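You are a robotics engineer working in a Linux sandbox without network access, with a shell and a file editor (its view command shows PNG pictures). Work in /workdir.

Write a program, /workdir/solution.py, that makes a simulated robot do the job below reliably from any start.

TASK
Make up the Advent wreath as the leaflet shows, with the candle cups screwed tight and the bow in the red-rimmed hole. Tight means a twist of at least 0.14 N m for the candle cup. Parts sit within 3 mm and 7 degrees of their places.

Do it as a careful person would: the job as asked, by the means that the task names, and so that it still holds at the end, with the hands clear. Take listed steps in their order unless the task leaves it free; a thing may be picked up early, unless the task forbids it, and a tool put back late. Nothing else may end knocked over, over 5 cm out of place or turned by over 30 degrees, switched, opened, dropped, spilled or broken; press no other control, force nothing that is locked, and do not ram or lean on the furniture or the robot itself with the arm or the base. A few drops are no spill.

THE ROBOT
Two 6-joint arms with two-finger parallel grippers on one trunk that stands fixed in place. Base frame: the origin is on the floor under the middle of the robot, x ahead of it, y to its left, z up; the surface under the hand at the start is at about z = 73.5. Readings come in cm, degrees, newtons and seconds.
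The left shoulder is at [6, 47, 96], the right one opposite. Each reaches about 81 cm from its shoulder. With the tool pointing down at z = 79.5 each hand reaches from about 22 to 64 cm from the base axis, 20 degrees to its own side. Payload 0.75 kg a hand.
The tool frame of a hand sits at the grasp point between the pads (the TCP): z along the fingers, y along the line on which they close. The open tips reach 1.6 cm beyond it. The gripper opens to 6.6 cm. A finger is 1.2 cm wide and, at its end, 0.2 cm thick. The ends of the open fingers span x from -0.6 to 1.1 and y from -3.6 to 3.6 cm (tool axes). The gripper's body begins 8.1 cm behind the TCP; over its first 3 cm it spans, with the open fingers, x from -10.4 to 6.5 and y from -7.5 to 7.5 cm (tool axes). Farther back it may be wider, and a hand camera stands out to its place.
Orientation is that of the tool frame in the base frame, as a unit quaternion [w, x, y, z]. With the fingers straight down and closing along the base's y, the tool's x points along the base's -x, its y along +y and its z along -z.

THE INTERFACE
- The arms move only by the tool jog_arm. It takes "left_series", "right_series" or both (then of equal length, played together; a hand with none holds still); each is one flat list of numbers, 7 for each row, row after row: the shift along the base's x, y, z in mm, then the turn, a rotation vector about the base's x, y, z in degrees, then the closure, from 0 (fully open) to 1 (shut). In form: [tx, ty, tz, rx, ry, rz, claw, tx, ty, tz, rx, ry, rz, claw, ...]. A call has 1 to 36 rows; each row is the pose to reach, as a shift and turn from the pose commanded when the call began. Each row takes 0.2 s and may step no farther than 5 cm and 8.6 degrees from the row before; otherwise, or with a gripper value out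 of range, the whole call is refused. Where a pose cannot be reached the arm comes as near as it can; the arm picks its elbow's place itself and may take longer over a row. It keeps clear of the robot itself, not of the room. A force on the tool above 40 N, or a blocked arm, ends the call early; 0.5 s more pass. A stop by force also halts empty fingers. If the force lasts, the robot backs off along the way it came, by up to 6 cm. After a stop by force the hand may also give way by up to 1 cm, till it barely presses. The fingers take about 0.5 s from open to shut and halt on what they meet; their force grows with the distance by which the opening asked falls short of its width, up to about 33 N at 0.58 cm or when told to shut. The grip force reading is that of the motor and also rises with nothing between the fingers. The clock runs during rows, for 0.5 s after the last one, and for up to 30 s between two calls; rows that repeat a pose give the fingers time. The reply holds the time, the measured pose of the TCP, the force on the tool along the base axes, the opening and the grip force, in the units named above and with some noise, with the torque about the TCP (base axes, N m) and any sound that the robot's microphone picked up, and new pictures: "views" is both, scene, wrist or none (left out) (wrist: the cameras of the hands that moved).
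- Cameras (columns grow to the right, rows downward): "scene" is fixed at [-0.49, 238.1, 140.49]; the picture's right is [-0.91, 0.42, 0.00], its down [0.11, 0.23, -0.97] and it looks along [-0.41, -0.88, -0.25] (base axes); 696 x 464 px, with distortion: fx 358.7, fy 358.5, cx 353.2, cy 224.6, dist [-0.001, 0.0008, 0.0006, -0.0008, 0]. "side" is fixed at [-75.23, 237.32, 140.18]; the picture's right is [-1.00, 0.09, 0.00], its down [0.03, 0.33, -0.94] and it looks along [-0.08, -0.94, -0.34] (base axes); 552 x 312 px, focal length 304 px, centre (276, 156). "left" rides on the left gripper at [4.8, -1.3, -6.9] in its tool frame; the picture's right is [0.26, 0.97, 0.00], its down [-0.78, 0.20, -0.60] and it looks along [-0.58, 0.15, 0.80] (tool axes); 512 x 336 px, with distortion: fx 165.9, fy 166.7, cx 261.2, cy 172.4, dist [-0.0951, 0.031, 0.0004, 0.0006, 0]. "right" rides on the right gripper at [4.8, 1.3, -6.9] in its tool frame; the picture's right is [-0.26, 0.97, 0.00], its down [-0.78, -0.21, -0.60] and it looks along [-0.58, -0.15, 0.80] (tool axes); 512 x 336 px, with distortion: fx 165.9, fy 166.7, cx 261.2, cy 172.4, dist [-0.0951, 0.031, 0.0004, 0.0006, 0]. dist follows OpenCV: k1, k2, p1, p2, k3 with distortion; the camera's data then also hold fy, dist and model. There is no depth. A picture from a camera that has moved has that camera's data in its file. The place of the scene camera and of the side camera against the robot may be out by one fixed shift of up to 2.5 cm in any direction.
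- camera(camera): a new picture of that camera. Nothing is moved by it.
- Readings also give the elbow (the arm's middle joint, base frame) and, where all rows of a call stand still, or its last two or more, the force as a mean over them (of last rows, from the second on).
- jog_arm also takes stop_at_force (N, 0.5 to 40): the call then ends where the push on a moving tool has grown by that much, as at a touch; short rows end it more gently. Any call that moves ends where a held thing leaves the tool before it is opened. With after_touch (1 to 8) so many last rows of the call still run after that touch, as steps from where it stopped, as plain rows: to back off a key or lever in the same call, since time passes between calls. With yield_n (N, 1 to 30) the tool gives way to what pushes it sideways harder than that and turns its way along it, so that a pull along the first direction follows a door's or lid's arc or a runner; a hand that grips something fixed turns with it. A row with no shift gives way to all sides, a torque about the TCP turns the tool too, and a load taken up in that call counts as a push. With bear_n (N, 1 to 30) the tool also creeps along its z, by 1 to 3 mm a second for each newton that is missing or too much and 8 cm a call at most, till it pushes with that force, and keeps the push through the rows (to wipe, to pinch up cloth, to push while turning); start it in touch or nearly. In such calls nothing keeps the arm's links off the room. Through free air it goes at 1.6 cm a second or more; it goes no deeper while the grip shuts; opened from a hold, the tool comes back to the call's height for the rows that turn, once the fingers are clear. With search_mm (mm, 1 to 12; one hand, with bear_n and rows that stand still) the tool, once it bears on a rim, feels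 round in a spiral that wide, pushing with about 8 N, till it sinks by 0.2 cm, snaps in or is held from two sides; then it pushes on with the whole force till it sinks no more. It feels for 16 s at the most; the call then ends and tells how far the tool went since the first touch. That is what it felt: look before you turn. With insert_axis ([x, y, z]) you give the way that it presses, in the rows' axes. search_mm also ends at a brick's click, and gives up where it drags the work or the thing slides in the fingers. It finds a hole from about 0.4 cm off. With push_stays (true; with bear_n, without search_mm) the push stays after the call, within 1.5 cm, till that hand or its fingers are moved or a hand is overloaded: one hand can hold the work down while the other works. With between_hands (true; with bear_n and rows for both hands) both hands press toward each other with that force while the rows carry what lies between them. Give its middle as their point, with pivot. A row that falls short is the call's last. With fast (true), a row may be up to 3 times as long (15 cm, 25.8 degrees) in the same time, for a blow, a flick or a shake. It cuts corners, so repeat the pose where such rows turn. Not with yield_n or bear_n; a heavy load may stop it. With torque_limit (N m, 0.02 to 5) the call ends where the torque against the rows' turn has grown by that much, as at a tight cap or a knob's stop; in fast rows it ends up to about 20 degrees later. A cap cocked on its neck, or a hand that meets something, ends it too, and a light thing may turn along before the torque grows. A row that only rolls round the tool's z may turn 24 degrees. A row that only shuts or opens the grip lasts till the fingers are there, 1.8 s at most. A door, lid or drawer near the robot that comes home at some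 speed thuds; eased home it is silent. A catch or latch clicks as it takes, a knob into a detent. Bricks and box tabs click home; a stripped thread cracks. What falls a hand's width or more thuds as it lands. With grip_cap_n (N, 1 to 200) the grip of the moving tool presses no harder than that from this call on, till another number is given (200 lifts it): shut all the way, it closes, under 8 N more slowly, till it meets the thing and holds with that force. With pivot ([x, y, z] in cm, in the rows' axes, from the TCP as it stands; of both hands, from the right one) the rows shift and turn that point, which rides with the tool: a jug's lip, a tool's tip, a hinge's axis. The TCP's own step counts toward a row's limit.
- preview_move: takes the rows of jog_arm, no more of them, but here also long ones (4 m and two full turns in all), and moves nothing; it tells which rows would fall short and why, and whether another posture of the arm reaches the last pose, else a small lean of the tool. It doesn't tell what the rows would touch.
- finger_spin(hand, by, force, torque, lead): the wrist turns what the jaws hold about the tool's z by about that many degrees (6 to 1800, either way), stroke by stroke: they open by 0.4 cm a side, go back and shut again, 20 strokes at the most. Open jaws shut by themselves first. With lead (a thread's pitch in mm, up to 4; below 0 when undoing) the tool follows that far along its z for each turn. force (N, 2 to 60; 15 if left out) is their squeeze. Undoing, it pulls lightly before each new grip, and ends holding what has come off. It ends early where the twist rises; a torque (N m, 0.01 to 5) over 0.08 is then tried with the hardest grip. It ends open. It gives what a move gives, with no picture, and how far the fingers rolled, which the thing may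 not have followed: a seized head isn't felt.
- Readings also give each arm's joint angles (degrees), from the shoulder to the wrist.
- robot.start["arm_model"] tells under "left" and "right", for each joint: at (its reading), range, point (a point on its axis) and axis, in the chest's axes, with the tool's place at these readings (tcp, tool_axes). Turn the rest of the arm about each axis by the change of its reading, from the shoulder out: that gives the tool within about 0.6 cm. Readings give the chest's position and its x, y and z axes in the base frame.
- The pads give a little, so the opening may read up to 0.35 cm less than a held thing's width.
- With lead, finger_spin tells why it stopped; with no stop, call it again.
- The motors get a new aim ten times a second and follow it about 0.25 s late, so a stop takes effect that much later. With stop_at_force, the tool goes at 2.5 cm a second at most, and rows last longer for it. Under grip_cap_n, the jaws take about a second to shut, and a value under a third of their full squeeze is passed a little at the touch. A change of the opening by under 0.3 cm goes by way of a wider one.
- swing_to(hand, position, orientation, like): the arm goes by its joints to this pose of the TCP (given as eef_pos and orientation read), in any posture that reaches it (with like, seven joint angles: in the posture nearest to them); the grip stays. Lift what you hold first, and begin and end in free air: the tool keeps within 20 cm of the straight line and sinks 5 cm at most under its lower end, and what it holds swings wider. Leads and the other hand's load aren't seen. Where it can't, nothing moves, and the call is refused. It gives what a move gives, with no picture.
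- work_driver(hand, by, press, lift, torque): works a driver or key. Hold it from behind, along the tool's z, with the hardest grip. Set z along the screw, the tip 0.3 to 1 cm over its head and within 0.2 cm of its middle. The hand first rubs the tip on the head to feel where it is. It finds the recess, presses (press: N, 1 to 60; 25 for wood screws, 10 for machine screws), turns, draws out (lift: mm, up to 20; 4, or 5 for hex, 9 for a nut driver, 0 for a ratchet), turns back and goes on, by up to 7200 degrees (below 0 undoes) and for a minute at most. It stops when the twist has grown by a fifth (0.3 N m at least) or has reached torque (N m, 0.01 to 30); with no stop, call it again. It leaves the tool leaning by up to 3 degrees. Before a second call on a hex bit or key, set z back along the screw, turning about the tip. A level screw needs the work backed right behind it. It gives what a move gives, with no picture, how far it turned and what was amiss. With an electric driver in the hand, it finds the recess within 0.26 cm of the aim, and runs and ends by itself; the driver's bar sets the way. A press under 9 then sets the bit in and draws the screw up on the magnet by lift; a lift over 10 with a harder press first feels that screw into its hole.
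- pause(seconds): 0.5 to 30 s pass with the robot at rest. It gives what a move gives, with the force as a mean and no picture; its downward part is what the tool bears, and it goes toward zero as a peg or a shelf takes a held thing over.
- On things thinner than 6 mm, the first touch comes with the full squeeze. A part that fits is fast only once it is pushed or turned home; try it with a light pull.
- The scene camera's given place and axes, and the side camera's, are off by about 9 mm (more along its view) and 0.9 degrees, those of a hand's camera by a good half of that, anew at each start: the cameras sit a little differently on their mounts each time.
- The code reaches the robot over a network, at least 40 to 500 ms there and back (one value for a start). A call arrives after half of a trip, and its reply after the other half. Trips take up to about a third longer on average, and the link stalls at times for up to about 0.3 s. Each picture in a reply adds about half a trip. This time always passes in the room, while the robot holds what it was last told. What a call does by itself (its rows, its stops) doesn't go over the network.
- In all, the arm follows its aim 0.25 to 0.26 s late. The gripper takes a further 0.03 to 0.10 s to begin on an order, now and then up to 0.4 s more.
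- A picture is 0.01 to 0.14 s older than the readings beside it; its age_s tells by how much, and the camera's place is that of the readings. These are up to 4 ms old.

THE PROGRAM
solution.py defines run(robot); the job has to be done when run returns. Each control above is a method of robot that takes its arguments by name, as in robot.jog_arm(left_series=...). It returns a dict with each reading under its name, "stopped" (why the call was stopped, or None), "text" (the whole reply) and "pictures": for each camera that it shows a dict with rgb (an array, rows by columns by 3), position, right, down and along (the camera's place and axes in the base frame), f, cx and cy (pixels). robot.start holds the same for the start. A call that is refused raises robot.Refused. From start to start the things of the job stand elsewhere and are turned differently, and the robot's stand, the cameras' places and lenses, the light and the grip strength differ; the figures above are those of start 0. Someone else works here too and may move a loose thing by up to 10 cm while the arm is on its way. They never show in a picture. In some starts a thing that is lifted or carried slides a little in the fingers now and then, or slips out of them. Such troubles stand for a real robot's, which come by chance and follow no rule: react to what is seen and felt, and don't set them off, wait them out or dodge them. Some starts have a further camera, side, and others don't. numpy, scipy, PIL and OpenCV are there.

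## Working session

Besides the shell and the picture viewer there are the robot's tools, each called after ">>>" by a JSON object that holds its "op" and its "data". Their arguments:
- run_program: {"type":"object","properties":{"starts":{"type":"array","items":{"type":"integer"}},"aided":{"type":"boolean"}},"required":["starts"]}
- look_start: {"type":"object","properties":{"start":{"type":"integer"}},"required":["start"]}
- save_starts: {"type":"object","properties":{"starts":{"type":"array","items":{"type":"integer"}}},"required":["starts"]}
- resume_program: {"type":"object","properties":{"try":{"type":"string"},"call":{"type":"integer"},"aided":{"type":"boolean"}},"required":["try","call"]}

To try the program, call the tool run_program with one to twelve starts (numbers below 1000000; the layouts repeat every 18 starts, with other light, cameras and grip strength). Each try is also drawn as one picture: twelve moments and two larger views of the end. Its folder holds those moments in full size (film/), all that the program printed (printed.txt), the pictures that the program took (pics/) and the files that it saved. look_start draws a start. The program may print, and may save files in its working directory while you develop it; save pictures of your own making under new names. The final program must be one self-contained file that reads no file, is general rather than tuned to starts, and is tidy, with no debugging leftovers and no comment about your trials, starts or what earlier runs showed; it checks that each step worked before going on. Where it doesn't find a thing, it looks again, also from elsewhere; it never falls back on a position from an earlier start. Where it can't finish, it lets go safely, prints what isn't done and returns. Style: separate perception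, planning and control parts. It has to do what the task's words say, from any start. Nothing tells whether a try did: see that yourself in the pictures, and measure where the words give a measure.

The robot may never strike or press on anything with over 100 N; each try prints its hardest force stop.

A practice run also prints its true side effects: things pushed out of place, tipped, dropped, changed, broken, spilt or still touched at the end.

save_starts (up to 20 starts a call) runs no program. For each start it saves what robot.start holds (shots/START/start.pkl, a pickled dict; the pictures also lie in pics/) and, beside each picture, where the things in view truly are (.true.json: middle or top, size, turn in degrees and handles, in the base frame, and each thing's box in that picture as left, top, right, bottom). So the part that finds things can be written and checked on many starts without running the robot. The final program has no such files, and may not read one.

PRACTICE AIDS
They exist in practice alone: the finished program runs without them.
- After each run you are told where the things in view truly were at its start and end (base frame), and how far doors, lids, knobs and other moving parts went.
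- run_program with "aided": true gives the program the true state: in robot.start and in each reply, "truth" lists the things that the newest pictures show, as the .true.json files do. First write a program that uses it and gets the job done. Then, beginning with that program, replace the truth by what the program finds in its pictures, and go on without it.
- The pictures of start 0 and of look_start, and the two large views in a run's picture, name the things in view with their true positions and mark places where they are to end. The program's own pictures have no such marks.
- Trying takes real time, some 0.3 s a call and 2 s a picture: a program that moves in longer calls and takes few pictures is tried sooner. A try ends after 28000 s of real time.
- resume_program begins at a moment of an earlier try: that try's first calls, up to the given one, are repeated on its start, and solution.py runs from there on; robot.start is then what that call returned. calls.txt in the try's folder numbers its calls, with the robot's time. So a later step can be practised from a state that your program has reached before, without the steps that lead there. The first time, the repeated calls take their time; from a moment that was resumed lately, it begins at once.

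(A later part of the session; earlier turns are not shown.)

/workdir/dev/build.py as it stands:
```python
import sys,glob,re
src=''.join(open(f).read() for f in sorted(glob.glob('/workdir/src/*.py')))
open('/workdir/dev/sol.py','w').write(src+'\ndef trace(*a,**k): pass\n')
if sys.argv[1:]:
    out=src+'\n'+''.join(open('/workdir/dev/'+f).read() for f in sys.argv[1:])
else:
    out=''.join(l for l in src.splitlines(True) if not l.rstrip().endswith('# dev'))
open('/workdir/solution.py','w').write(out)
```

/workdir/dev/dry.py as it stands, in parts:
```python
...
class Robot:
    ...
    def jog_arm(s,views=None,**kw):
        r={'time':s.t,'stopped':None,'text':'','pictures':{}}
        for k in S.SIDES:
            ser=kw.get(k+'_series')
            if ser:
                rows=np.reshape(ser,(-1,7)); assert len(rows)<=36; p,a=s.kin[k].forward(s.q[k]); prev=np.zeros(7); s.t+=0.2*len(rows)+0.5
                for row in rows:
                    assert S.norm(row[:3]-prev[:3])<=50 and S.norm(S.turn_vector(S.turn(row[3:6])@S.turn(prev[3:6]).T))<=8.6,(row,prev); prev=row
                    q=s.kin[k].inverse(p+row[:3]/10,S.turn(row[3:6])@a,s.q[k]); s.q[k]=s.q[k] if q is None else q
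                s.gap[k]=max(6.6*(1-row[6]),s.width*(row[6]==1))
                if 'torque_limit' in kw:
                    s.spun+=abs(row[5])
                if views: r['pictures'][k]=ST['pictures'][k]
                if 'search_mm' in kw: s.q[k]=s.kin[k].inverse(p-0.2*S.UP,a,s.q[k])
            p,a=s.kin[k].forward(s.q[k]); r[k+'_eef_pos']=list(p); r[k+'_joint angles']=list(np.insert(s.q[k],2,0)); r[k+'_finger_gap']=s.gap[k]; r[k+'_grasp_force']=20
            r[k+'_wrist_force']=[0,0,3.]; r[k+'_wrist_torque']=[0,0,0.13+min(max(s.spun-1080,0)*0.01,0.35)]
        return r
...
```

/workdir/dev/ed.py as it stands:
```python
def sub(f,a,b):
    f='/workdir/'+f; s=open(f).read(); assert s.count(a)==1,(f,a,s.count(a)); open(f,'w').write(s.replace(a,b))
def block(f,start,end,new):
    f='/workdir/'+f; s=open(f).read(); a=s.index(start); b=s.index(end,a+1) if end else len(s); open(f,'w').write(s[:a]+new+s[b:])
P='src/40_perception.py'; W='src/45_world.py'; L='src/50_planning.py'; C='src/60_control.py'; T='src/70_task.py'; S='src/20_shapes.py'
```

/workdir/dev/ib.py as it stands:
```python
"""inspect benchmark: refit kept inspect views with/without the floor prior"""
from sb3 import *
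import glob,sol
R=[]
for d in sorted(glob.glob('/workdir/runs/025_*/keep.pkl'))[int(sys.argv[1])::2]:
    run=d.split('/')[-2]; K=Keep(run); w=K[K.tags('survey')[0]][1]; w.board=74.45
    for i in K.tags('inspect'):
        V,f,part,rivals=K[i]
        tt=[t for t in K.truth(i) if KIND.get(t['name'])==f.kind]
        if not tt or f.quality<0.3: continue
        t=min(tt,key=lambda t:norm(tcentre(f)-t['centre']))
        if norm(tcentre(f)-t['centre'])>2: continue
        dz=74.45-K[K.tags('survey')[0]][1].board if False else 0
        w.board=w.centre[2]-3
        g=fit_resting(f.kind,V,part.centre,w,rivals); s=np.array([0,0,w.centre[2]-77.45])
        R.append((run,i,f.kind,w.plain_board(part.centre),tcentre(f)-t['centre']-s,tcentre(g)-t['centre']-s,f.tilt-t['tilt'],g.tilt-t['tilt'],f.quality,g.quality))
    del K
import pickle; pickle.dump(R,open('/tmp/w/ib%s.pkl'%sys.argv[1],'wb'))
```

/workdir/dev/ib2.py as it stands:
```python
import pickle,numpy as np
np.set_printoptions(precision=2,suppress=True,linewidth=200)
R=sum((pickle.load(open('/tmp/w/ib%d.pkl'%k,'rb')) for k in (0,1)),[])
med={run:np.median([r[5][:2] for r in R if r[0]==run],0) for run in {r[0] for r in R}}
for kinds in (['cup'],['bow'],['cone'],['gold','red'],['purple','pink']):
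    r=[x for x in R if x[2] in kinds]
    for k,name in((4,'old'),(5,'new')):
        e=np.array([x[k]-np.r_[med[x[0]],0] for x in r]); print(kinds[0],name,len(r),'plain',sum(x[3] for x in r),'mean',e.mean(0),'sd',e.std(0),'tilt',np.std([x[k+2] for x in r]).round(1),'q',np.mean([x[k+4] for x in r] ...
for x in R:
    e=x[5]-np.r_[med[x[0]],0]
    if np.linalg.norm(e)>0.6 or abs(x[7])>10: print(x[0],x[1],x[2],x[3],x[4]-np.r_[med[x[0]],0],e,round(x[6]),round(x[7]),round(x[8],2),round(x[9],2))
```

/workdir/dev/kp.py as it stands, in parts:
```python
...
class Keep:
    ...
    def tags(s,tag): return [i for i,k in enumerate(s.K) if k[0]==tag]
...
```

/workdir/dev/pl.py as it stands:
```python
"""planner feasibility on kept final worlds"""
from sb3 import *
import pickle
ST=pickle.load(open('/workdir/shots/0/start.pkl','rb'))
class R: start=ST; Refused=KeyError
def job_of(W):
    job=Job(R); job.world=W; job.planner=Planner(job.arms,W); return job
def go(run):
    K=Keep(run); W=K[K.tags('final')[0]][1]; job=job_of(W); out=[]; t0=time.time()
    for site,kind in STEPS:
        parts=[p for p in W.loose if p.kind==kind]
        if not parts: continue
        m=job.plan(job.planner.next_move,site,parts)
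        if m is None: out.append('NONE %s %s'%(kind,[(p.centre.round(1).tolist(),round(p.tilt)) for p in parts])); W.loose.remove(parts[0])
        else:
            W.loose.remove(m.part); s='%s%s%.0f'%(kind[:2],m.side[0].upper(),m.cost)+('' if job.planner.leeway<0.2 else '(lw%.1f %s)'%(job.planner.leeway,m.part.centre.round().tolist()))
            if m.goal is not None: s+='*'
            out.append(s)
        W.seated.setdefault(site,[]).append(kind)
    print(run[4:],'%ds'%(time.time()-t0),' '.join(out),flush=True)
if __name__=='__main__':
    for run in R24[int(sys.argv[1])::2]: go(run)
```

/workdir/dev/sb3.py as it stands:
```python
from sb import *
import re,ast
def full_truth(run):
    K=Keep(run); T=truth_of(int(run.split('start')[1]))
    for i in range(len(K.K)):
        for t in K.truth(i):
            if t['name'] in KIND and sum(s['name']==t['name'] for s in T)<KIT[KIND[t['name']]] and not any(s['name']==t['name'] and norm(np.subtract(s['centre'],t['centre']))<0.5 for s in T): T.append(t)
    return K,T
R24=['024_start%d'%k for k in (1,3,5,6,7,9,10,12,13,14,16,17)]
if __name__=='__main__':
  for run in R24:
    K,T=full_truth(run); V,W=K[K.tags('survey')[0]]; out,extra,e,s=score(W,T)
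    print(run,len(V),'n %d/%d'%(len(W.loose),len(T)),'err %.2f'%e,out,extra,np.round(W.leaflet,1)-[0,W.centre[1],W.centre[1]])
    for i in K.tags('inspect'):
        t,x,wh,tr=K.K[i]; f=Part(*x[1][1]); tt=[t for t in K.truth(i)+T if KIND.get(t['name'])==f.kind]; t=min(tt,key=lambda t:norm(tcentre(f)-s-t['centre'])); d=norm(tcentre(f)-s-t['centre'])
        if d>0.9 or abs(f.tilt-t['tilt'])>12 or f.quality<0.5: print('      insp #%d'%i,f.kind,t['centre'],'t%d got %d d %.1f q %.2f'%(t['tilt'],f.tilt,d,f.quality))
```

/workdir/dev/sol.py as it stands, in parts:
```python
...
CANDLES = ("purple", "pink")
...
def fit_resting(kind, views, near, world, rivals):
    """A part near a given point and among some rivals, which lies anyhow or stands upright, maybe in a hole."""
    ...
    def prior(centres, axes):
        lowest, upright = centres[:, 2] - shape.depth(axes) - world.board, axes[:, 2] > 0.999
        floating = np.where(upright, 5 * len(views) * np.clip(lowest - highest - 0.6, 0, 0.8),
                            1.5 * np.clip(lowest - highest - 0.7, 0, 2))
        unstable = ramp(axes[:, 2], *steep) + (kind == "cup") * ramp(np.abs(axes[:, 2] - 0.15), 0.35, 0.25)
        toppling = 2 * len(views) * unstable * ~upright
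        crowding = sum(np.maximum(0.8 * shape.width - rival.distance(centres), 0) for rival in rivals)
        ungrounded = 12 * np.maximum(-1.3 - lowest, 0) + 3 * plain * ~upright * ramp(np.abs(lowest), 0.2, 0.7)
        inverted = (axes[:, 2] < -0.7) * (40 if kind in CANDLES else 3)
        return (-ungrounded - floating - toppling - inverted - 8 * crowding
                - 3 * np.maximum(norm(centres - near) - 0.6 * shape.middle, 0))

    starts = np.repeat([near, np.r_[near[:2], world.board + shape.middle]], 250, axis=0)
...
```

```bash
cd /workdir/dev; export OMP_NUM_THREADS=1; python3 - <<'E'
from ed import *
sub(P,"""        inverted = (axes[:, 2] < -0.7) * (40 if kind in CANDLES else 3)
        return (-ungrounded - floating - toppling - inverted - 8 * crowding
""","""        inverted = (axes[:, 2] < -0.7) * (40 if kind in CANDLES else 3)
        unrooted = (kind in CANDLES and not highest) * upright * ((lowest - 0.25) / 0.25) ** 2
        return (-ungrounded - floating - toppling - inverted - unrooted - 8 * crowding
""")
E
python3 build.py tr.py; (python3 ib.py 0 & python3 ib.py 1; wait); python3 ib2.py
```

```text
cup old 86 plain 64 mean [0.04 0.02 0.02] sd [0.32 0.19 0.16] tilt 0.8 q 0.8
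cup new 86 plain 64 mean [0.04 0.02 0.08] sd [0.31 0.18 0.16] tilt 7.9 q 0.91
bow old 13 plain 13 mean [-0.01  0.17  0.04] sd [0.25 0.43 0.13] tilt 7.7 q 0.73
bow new 13 plain 13 mean [-0.03  0.05  0.06] sd [0.25 0.1  0.11] tilt 3.3 q 0.72
cone old 110 plain 84 mean [-0.    0.    0.06] sd [0.27 0.18 0.16] tilt 2.0 q 0.71
cone new 110 plain 84 mean [-0.02  0.01  0.06] sd [0.34 0.17 0.17] tilt 9.3 q 0.7
gold old 75 plain 52 mean [-0.01  0.02 -0.09] sd [0.26 0.14 0.15] tilt 4.9 q 0.78
gold new 75 plain 52 mean [ 0.01  0.04 -0.04] sd [0.25 0.2  0.23] tilt 11.9 q 0.77
purple old 49 plain 45 mean [-0.12 -0.04  0.07] sd [0.42 0.18 0.2 ] tilt 0.0 q 0.78
purple new 49 plain 45 mean [-0.12 -0.04  0.07] sd [0.41 0.17 0.14] tilt 0.4 q 0.87
025_start18 103 purple True [-1.3  -0.78 -0.81] [-1.1  -0.65  0.01] 0 2 0.48 0.64
025_start18 105 purple True [-0.63 -0.34  0.07] [-0.62 -0.35  0.17] 0 1 0.7 0.67
025_start20 13 cup True [ 0.44  0.57 -0.15] [ 0.44  0.51 -0.16] 0 0 0.75 0.85
025_start20 26 cup True [ 0.18  0.74 -0.31] [ 0.2   0.77 -0.33] 0 0 0.74 0.95
025_start20 28 cup True [ 0.6   0.57 -0.04] [ 0.6   0.5  -0.09] 0 0 0.69 0.77
025_start20 35 cup True [ 0.27  0.67 -0.43] [ 0.31  0.64 -0.41] 0 0 0.84 0.85
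025_start22 64 cone False [-0.69  0.18  0.32] [-0.7   0.18  0.31] 2 2 0.76 0.76
025_start22 78 cone False [-0.73  0.13  0.15] [-0.73  0.14  0.15] 2 3 0.71 0.71
025_start22 87 cone True [-0.47  0.16  0.42] [-0.47  0.16  0.42] 3 3 0.66 0.66
025_start22 110 cone True [-0.59 -0.09  0.38] [-0.59 -0.08  0.36] 1 2 0.81 0.8
025_start22 149 red True [-0.52 -0.09 -0.14] [-0.23  0.3   0.59] -18 17 0.8 0.75
025_start26 91 red False [-0.59 -0.15 -0.32] [-0.6  -0.15 -0.3 ] 0 0 0.9 0.9
025_start28 2 cup False [-0.88  0.02 -0.06] [-0.94  0.04  0.07] 0 0 0.78 0.9
025_start28 54 cup False [-0.96 -0.03 -0.03] [-0.99 -0.   -0.11] 1 1 0.7 0.59
025_start28 66 cone True [0.36 0.44 0.29] [0.37 0.45 0.28] 1 1 0.68 0.68
025_start28 73 cone True [0.55 0.49 0.44] [0.59 0.46 0.38] 0 2 0.64 0.64
025_start28 147 red False [0.78 0.27 0.04] [0.78 0.28 0.04] 0 0 0.88 0.88
025_start28 157 purple True [-0.77  0.02  0.21] [-0.77  0.02  0.18] 0 0 0.83 0.89
025_start28 162 purple True [-0.66  0.13  0.17] [-0.71  0.08  0.15] 0 0 0.75 0.87
025_start28 167 pink True [-0.8   0.06 -0.12] [-0.75  0.1  -0.04] 0 0 0.82 0.84
025_start21 28 cup False [-0.93  0.17 -0.19] [-0.74  0.23 -0.09] 3 73 0.92 0.48
025_start21 82 cone False [1.01 0.31 0.05] [1.   0.3  0.05] 1 0 0.8 0.8
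025_start21 87 cone False [0.99 0.09 0.07] [1.   0.08 0.07] 2 2 0.83 0.83
025_start21 101 cone False [0.93 0.29 0.15] [0.93 0.29 0.15] -1 -1 0.75 0.75
025_start21 151 red True [ 0.6   0.3  -0.01] [ 0.6   0.3  -0.01] -1 -1 0.8 0.79
025_start21 161 purple True [-1.27 -0.39 -0.32] [-1.35 -0.5  -0.33] 0 0 0.81 0.95
025_start21 166 purple True [-0.5   0.34  0.  ] [-0.53  0.3  -0.01] 0 0 0.84 0.92
025_start23 40 cone True [-0.16  0.    0.21] [-2.08  0.7   1.28] 1 -94 0.74 -0.14
025_start25 2 cup True [ 0.57 -0.21  0.09] [ 0.54 -0.15  0.28] 0 0 0.77 0.96
025_start25 30 cup False [ 0.54 -0.23  0.45] [ 0.58 -0.17  0.45] 5 4 0.78 0.74
025_start25 40 cup True [ 0.41 -0.22  0.47] [ 0.41 -0.25  0.57] 0 0 0.85 0.9
025_start27 2 cup True [ 0.38 -0.45  0.36] [ 0.39 -0.43  0.43] 0 0 0.88 0.98
025_start27 24 cup True [ 0.38 -0.42  0.36] [ 0.37 -0.4   0.43] 0 0 0.85 0.95
025_start27 42 bow True [ 0.09  1.64 -0.17] [-0.19 -0.02  0.08] 28 12 0.45 0.3
025_start27 56 cone False [-0.3   0.53  0.47] [-0.3   0.52  0.47] 5 5 0.68 0.68
025_start27 88 gold False [-0.08 -0.05 -0.1 ] [0.17 1.26 1.47] 0 98 0.7 0.51
025_start27 103 red False [-0.19 -0.2  -0.38] [-0.18 -0.2  -0.38] 12 12 0.47 0.47
025_start27 122 purple True [0.45 0.04 0.22] [0.75 0.27 0.06] 0 0 0.7 0.91
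025_start30 174 red False [ 0.3   0.1  -0.49] [ 0.3  0.1 -0.5] -10 -10 0.69 0.69
```

```bash
cd /workdir/dev; export OMP_NUM_THREADS=1; cat kp.py | head -50; python3 - <<'E'
from sb3 import *
import sol
K=Keep('025_start23'); w=K[K.tags('survey')[0]][1]; w.board=w.centre[2]-3
V,f,part,rivals=K[40]
print(f.centre,f.axis,f.quality,part.centre,part.axis,[(r.kind,r.centre) for r in rivals])
for _ in range(6):
    g=fit_resting(f.kind,V,part.centre,w,rivals); print(g.centre,g.axis,g.quality)
E
```

```text
from viz import *
from calls import stream
def unplain(x,white):
    if isinstance(x,tuple) and len(x)==2 and x[0]=='View':
        v=View.__new__(View); d=dict(x[1]); v.rgb=cv2.imdecode(d.pop('png'),1); cl=cv2.imdecode(d.pop('clearpng'),0); v.__dict__.update(d)
        v.maps=np.uint8(255*material_maps(v.rgb,white[v.side])); v.clear=cl; return v
    if isinstance(x,tuple) and len(x)==2 and x[0]=='Part': return Part(*x[1])
    if isinstance(x,tuple) and len(x)==2 and x[0]=='World':
        w=World.__new__(World); w.__dict__.update({k:unplain(v,white) for k,v in x[1].items()})
        w.cells=np.stack(np.meshgrid(*(np.arange(l,h,w.CELL) for l,h in w.area.T),indexing='ij'),axis=-1)
        if w.to_rack.min()>=0 and w.to_rack.max()!=w.to_rack.min(): w.to_rack=w.CELL*signed_distance(w.to_rack==0); w.to_board=w.CELL*signed_distance(w.to_board==0)
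        return w
    if isinstance(x,list): return [unplain(v,white) for v in x]
    return x
class Keep:
    def __init__(s,run): s.K=stream(f'/workdir/runs/{run}/keep.pkl')
    def __getitem__(s,i): t,x,white,truth=s.K[i]; return unplain(x,white)
    def tags(s,tag): return [i for i,k in enumerate(s.K) if k[0]==tag]
    def truth(s,i): T=s.K[i][3] or []; return T['things'] if isinstance(T,dict) else T
[ 59.37 -38.19  76.1 ] [ 1.   -0.   -0.09] 0.7423618020238555 [ 55.26 -38.32  78.28] [0. 0. 1.] [('cone', array([ 48.52, -39.24,  75.86])), ('cone', array([ 54.64, -43.87,  76.04])), ('cone', array([ 45.61, -42.41,  75.84]))]
[ 57.13 -37.5   77.52] [0. 0. 1.] -0.1343389850207534
[ 57.14 -37.49  77.52] [0. 0. 1.] -0.13099713018702763
[ 57.14 -37.5   77.52] [0. 0. 1.] -0.13267903720155141
[ 59.37 -38.2   76.11] [ 1.   -0.01 -0.09] 0.7447053624373678
[ 57.14 -37.5   77.52] [0. 0. 1.] -0.13261197607102881
[ 59.37 -38.19  76.1 ] [ 1.   -0.01 -0.09] 0.7404583129462949
```

```bash
cd /workdir/dev; export OMP_NUM_THREADS=1; sed -i "s/if 'search_mm' in kw: s.q\[k\]=s.kin\[k\].inverse(p-0.2\*S.UP,a,s.q\[k\])/if 'search_mm' in kw: s.q[k]=s.kin[k].inverse(p-0.45*S.UP,a,s.q[k])/" dry.py; ls ../runs | tail -30; (timeout 560 python3 dry.py 12 024_start12 2>&1 | tail -5) & (timeout 560 python3 pl.py 0 2>&1 | tail -30); wait; grep -c . /tmp/w/dry_start12/dev.log; grep -E "TROUBLE|CRASH|Error" /tmp/w/dry_start12/dev.log | head
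```

```text
023_start4
023_start5
023_start6
023_start7
023_start8
023_start9
024_start1
024_start10
024_start12
024_start13
024_start14
024_start16
024_start17
024_start3
024_start5
024_start6
024_start7
024_start9
025_start18
025_start19
025_start20
025_start21
025_start22
025_start23
025_start24
025_start25
025_start26
025_start27
025_start28
025_start30
Traceback (most recent call last):
  File "/workdir/dev/pl.py", line 22, in <module>
    for run in R24[int(sys.argv[1])::2]: go(run)
                                         ~~^^^^^
  File "/workdir/dev/pl.py", line 9, in go
    K=Keep(run); W=K[K.tags('final')[0]][1]; job=job_of(W); out=[]; t0=time.time()
  File "/workdir/dev/kp.py", line 16, in __init__
    def __init__(s,run): s.K=stream(f'/workdir/runs/{run}/keep.pkl')
                             ~~~~~~^^^^^^^^^^^^^^^^^^^^^^^^^^^^^^^^^
  File "/workdir/dev/calls.py", line 6, in stream
    with open(f,'rb') as h:
         ~~~~^^^^^^^^
FileNotFoundError: [Errno 2] No such file or directory: '/workdir/runs/024_start1/keep.pkl'
The wreath is made up.
sim time 2031
/tmp/w/dry_start12/dev.log
851
```

```bash
cd /workdir/dev; cat pl.py; cat pl2.py; ls ../runs/*/keep.pkl; sed -n 1,60p /tmp/w/dry_start12/dev.log | cut -c1-170
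```

```text
"""planner feasibility on kept final worlds"""
from sb3 import *
import pickle
ST=pickle.load(open('/workdir/shots/0/start.pkl','rb'))
class R: start=ST; Refused=KeyError
def job_of(W):
    job=Job(R); job.world=W; job.planner=Planner(job.arms,W); return job
def go(run):
    K=Keep(run); W=K[K.tags('final')[0]][1]; job=job_of(W); out=[]; t0=time.time()
    for site,kind in STEPS:
        parts=[p for p in W.loose if p.kind==kind]
        if not parts: continue
        m=job.plan(job.planner.next_move,site,parts)
        if m is None: out.append('NONE %s %s'%(kind,[(p.centre.round(1).tolist(),round(p.tilt)) for p in parts])); W.loose.remove(parts[0])
        else:
            W.loose.remove(m.part); s='%s%s%.0f'%(kind[:2],m.side[0].upper(),m.cost)+('' if job.planner.leeway<0.2 else '(lw%.1f %s)'%(job.planner.leeway,m.part.centre.round().tolist()))
            if m.goal is not None: s+='*'
            out.append(s)
        W.seated.setdefault(site,[]).append(kind)
    print(run[4:],'%ds'%(time.time()-t0),' '.join(out),flush=True)
if __name__=='__main__':
    for run in R24[int(sys.argv[1])::2]: go(run)
from kp import *
from calls import *
import sys
def setup(w):
    cal=Calibration(KIN,73.5)
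    class R: start=ST
    arms=Arms(R,KIN,cal); arms.views(); p=Planner(arms,w); p.alone=True; return p
if __name__=='__main__':
  K=Keep('025_start20'); V,w=K[115]
  w.seated.pop(2); w.seated.pop(7)
  for i in (90,93,94,97):
    f=K[i][1]; w.loose=[q for q in w.loose if q.kind!='cone']+[f]; p=setup(w); g,c=grips_for('cone',False)
    print(i,f.centre,f.axis,w.board,'rack dist',w.slab_distance(f.centre[None],w.to_rack,99))
    for p.leeway in (0.15,0.5,1.0,2):
        cost,pl,ax=p.best_poses('right',f,g,(f,)); m=p.next_move(2,[f]); print('  ',p.leeway,np.isfinite(cost).sum(),len(cost),cost.min(),m and m.cost)
../runs/021_start0/keep.pkl
../runs/021_start1/keep.pkl
../runs/021_start2/keep.pkl
../runs/021_start3/keep.pkl
../runs/021_start4/keep.pkl
../runs/022_start1/keep.pkl
../runs/022_start2/keep.pkl
../runs/022_start3/keep.pkl
../runs/022_start4/keep.pkl
../runs/022_start5/keep.pkl
../runs/022_start6/keep.pkl
../runs/022_start8/keep.pkl
../runs/022_start9/keep.pkl
../runs/023_start1/keep.pkl
../runs/023_start2/keep.pkl
../runs/023_start4/keep.pkl
../runs/024_start10/keep.pkl
../runs/024_start12/keep.pkl
../runs/024_start13/keep.pkl
../runs/024_start14/keep.pkl
../runs/024_start16/keep.pkl
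../runs/024_start17/keep.pkl
../runs/024_start3/keep.pkl
../runs/024_start5/keep.pkl
../runs/024_start6/keep.pkl
../runs/024_start7/keep.pkl
../runs/024_start9/keep.pkl
../runs/025_start18/keep.pkl
../runs/025_start19/keep.pkl
../runs/025_start20/keep.pkl
../runs/025_start21/keep.pkl
../runs/025_start22/keep.pkl
../runs/025_start23/keep.pkl
../runs/025_start24/keep.pkl
../runs/025_start25/keep.pkl
../runs/025_start26/keep.pkl
../runs/025_start27/keep.pkl
../runs/025_start28/keep.pkl
../runs/025_start30/keep.pkl
[2] STEP 8 cup 
[2] TIME 0 2 cpu 1 
[3]     travel left 1 [ 25.  27. 102. -40.  71.  61.] [-0.  0. -0. -0. -0.  0.] 
[5]     travel left 2 [-10.  47.  69.  18.  97.  83.] [-0.  0. -0. -0.  0.  0.] 
[5]   inspect cup [45.67 43.3  76.65] [0. 0. 0.] 0 0.80 #0
[5]   move left 4.40 0.15 [0.12 0.   0.75] [ 0.  0. -1.] [41.48  5.12 76.78] 
[7]     travel left 2 [  5.  23. 108.   0.  49. 125.] [-0.  0. -0. -0.  0.  0.] 
[7]   pregrasp [0. 0. 0.] 0.90 #1
[9]   at [ 0. -0.  0.] [0. 0. 3.] 
[10]   gap 2.64 20 
[12]   in hand [0. 0. 0.] 0.00 1.00 #2
[14]     travel left 2 [50. 49. 60.  0. 71. 50.] [-0. -0.  0. -0. -0.  0.] 
[16]       lower 0.25 0.25 [41.6   5.12 78.18] [0. 0. 3.] 2.64 
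[17]       lower 0.50 0.50 [41.6   5.12 77.93] [0. 0. 3.] 2.64 
[18]       lower 0.75 0.75 [41.6   5.12 77.68] [0. 0. 3.] 2.64 
[19]       lower 1.00 1.00 [41.6   5.12 77.43] [0. 0. 3.] 2.64 
[20]       lower 1.25 1.25 [41.6   5.12 77.18] [0. 0. 3.] 2.64 
[21]       lower 1.50 1.50 [41.6   5.12 76.93] [0. 0. 3.] 2.64 
[22]       lower 1.75 1.75 [41.6   5.12 76.68] [0. 0. 3.] 2.64 
[23]       lower 2.00 2.00 [41.6   5.12 76.43] [0. 0. 3.] 2.64 
[24]       lower 2.25 2.25 [41.6   5.12 76.18] [0. 0. 3.] 2.64 
[27] STEP 8 cup 
[27] TIME 1 38 cpu 2 
[28]     travel left 1 [ 27. -21. 118.   0.  83.  27.] [-0. -0.  0.  0. -0. -0.] 
[29]     travel right 1 [ 61.  49.  58. -10.  57. -20.] [ 0.  0. -0. -0.  0.  0.] 
[30]     travel right 1 [  41.   55.   51.   47.   60. -137.] [ 0. -0.  0.  0. -0. -0.] 
[30]   inspect cup [41.48  5.12 76.78] [0. 0. 0.] 0 0.80 #3
[30]   move right 1.80 0.15 [0.04 0.   0.76] [-0.31  0.   -0.95] None 
[31]     travel right 1 [55. 52. 55.  2. 55. -6.] [ 0.  0. -0. -0.  0.  0.] 
[31]   pregrasp [0. 0. 0.] 0.90 #4
[33]   at [-0.  0. -0.] [0. 0. 3.] 
[34]   gap 2.64 20 
[36]     travel right 1 [45. 56. 45.  0. 61. -0.] [ 0.  0.  0. -0.  0.  0.] 
[38]     travel left 2 [ 64.  47.  85. -98.  35.   9.] [-0. -0.  0. -0. -0.  0.] 
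[40]     site [0. 0. 0.] [0. 0. 0.] [0.9 0.9] [41.48  5.12 77.48] 0.25 #5
[40]     held foot [0. 0. 0.] tilt 0.00 q 1.00 offset [0. 0. 0.] #6
[41]     dry [-0.  0.  0.] 
[42]     touched [-0.  5. -4.] 
[43]     landed [-0.  0. -3.] [0. 0. 3.] 
[44]     felt [-0.   0.  -7.5]  
[47]     travel left 3 [ 27. -21. 118.   0.  83.  27.] [-0. -0. -0. -0. -0. -0.] 
[47]     span (np.int64(-65), np.float64(57.0)) lean 18.00 [ 0.    0.   -0.25] [44.76 52.27 57.37  0.09 52.36 -0.29] 
[49]       back True [-0.03 -0.03 -0.16] [0. 0. 3.] 
[51]     turned 11 11 True twist 0.12 excess -0.00 [-0.03 -0.03 -0.16] [-0.01 -0.01 -0.15] 2.64 [50.   -3.33 79.83] 
[52]     turned 110 122 True twist 0.12 excess -0.00 [-0.01 -0.01 -0.15] [-0.01 -0.01 -0.25] 2.64 [50.   -3.33 79.83] 
[54]       back True [-0.01 -0.01 -0.05] [0. 0. 3.] 
[56]     turned 11 134 True twist 0.12 excess -0.00 [-0.01 -0.01 -0.05] [-0.   -0.   -0.11] 2.64 [50.   -3.34 79.83] 
[57]     turned 110 244 True twist 0.12 excess -0.00 [-0.   -0.   -0.11] [-0.   -0.   -0.21] 2.64 [50.   -3.34 79.83] 
[59]       back True [-0.   -0.   -0.01] [0. 0. 3.] 
[61]     turned 11 256 True twist 0.12 excess -0.00 [-0.   -0.   -0.01] [-0.  -0.  -0.1] 2.64 [50.   -3.34 79.83] 
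[62]     turned 110 366 True twist 0.12 excess -0.00 [-0.  -0.  -0.1] [-0.  -0.  -0.2] 2.64 [50.   -3.34 79.83] 
[64]       back True [-0. -0. -0.] [0. 0. 3.] 
[66]     turned 11 378 True twist 0.12 excess -0.00 [-0. -0. -0.] [-0.  -0.  -0.1] 2.64 [50.   -3.34 79.83] 
[67]     turned 110 488 True twist 0.12 excess -0.00 [-0.  -0.  -0.1] [-0.  -0.  -0.2] 2.64 [50.   -3.34 79.83] 
[69]       back True [-0. -0. -0.] [0. 0. 3.] 
[71]     turned 11 500 True twist 0.12 excess -0.00 [-0. -0. -0.] [-0.  -0.  -0.1] 2.64 [50.   -3.34 79.83] 
[72]     turned 110 610 True twist 0.12 excess -0.00 [-0.  -0.  -0.1] [-0.  -0.  -0.2] 2.64 [50.   -3.34 79.83] 
[74]       back True [-0. -0. -0.] [0. 0. 3.] 
[76]     turned 11 622 True twist 0.12 excess -0.00 [-0. -0. -0.] [-0.  -0.  -0.1] 2.64 [50.   -3.34 79.83] 
[77]     turned 110 732 True twist 0.12 excess -0.00 [-0.  -0.  -0.1] [-0.  -0.  -0.2] 2.64 [50.   -3.34 79.83] 
```

```bash
cd /workdir/dev; export OMP_NUM_THREADS=1; sed -i 's/    for run in R24\[int(sys.argv\[1\])::2\]: go(run)/    import os\n    for run in [r for r in R24 if os.path.exists("\/workdir\/runs\/%s\/keep.pkl"%r)][int(sys.argv[1])::2]: go(run)/' pl.py; (timeout 560 python3 pl.py 0 2>&1 | tail -30) & (timeout 560 python3 pl.py 1 2>&1 | tail -30); wait; python3 pl2.py
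```

```text
start5 1s cuL3* cuL1 cuL2 cuL2 boR2 coR9* coR10* goR2 goR7 reR2 reR2 puL1 puL1 piL1 puL1
start7 4s cuL4* cuL1 cuL2 cuL0 boR2 coR3 coR4 coR8* coR14(lw0.7 [51.0, -23.0, 76.0])* goR2 goR2 reR7* reR12* puL1 puL1 piL1 puL1
start10 4s cuL4* cuL1 cuL2 cuL1 boR2 coR2 coR5 coR9* coR14(lw0.4 [42.0, -33.0, 76.0])* goR1 goR7* reR2 reR15* puL1 puL1 piL1 puL1
start13 4s cuL4* cuL1 cuL2 cuL5* boR6* coR3 coR3 coR8* coR7* goR2 goR10* reR4 reR10* puL1 puL1 piL1 puL1
start16 4s cuL3* cuL5* cuL4* cuL5* boR5* coR2 coR3 coR7* coR9* goR2 goR5 reR2 reR4 puL4* puL1 piL1 puL1
start3 3s cuL4* cuL1 cuL2 cuL2 boR2 coR5 coR4 coR7* coR9* goR6 goR9* reR3 reR6* puL1 puL1 piL1 puL1
start6 5s cuL4* cuL1 cuL2 cuL1 boR3 coR4 coR9* coR8* coR14(lw0.4 [42.0, -31.0, 76.0])* goR9* goR11* reR3 reR10* puL1 puL1 piL1 puL1
start9 4s cuL3* cuL1 cuL2 cuL9(lw0.4 [59.0, 32.0, 77.0])* boR2 coR10* coR11* coR14(lw0.4 [45.0, -51.0, 76.0])* goR2 goR5 reR3 reR8 puL1 puL1 piL1 puL1
start12 4s cuL4* cuL0 cuL0 cuL0 boR3 coR7 coR8* coR11* coR12* goR4 goL12* reR8* reR10* puL1 puL1 piL1 puL1
start14 4s cuL4* cuL0 cuL2 cuL1 boR3 coR8* coR8* coR8* coR13* goR3 goR11* reR2 reR5 puL1 puL1 piL1 puL1
start17 5s cuL3* cuL1 cuL2 cuL1 boR2 coR2 coR9* coR8* coR11* goR4 goR10* reR8* reR8* puL1 puL1 piL1 puL1
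90 [ 56.1  -30.18  75.43] [-0.5   0.76 -0.41] 74.00380236906538 rack dist [1.77]
   0.15 0 153 inf None
   0.5 0 153 inf None
   1.0 11 153 11.246201865739279 17.954219498503704
   2 86 153 11.246201865739279 17.954219498503704
93 [ 56.14 -30.79  75.38] [-0.17  0.97 -0.15] 74.00380236906538 rack dist [1.65]
   0.15 0 153 inf None
   0.5 0 153 inf None
   1.0 7 153 9.998101793115907 17.121102101146544
   2 90 153 9.998101793115907 17.121102101146544
94 [ 56.13 -30.91  75.35] [-0.21  0.97 -0.1 ] 74.00380236906538 rack dist [1.63]
   0.15 0 153 inf None
   0.5 0 153 inf None
   1.0 5 153 11.718596079725856 20.285737310726887
   2 100 153 11.718596079725856 20.285737310726887
97 [ 56.11 -30.91  75.38] [-0.21  0.97 -0.12] 74.00380236906538 rack dist [1.62]
   0.15 0 153 inf None
   0.5 0 153 inf None
   1.0 4 153 11.384948894999463 19.952090126000492
   2 98 153 11.384948894999463 19.952090126000492
```

```bash
cd /workdir/dev; python3 build.py tr.py; rm -rf src_026; cp -r ../src src_026
```

```text
(no output)
```

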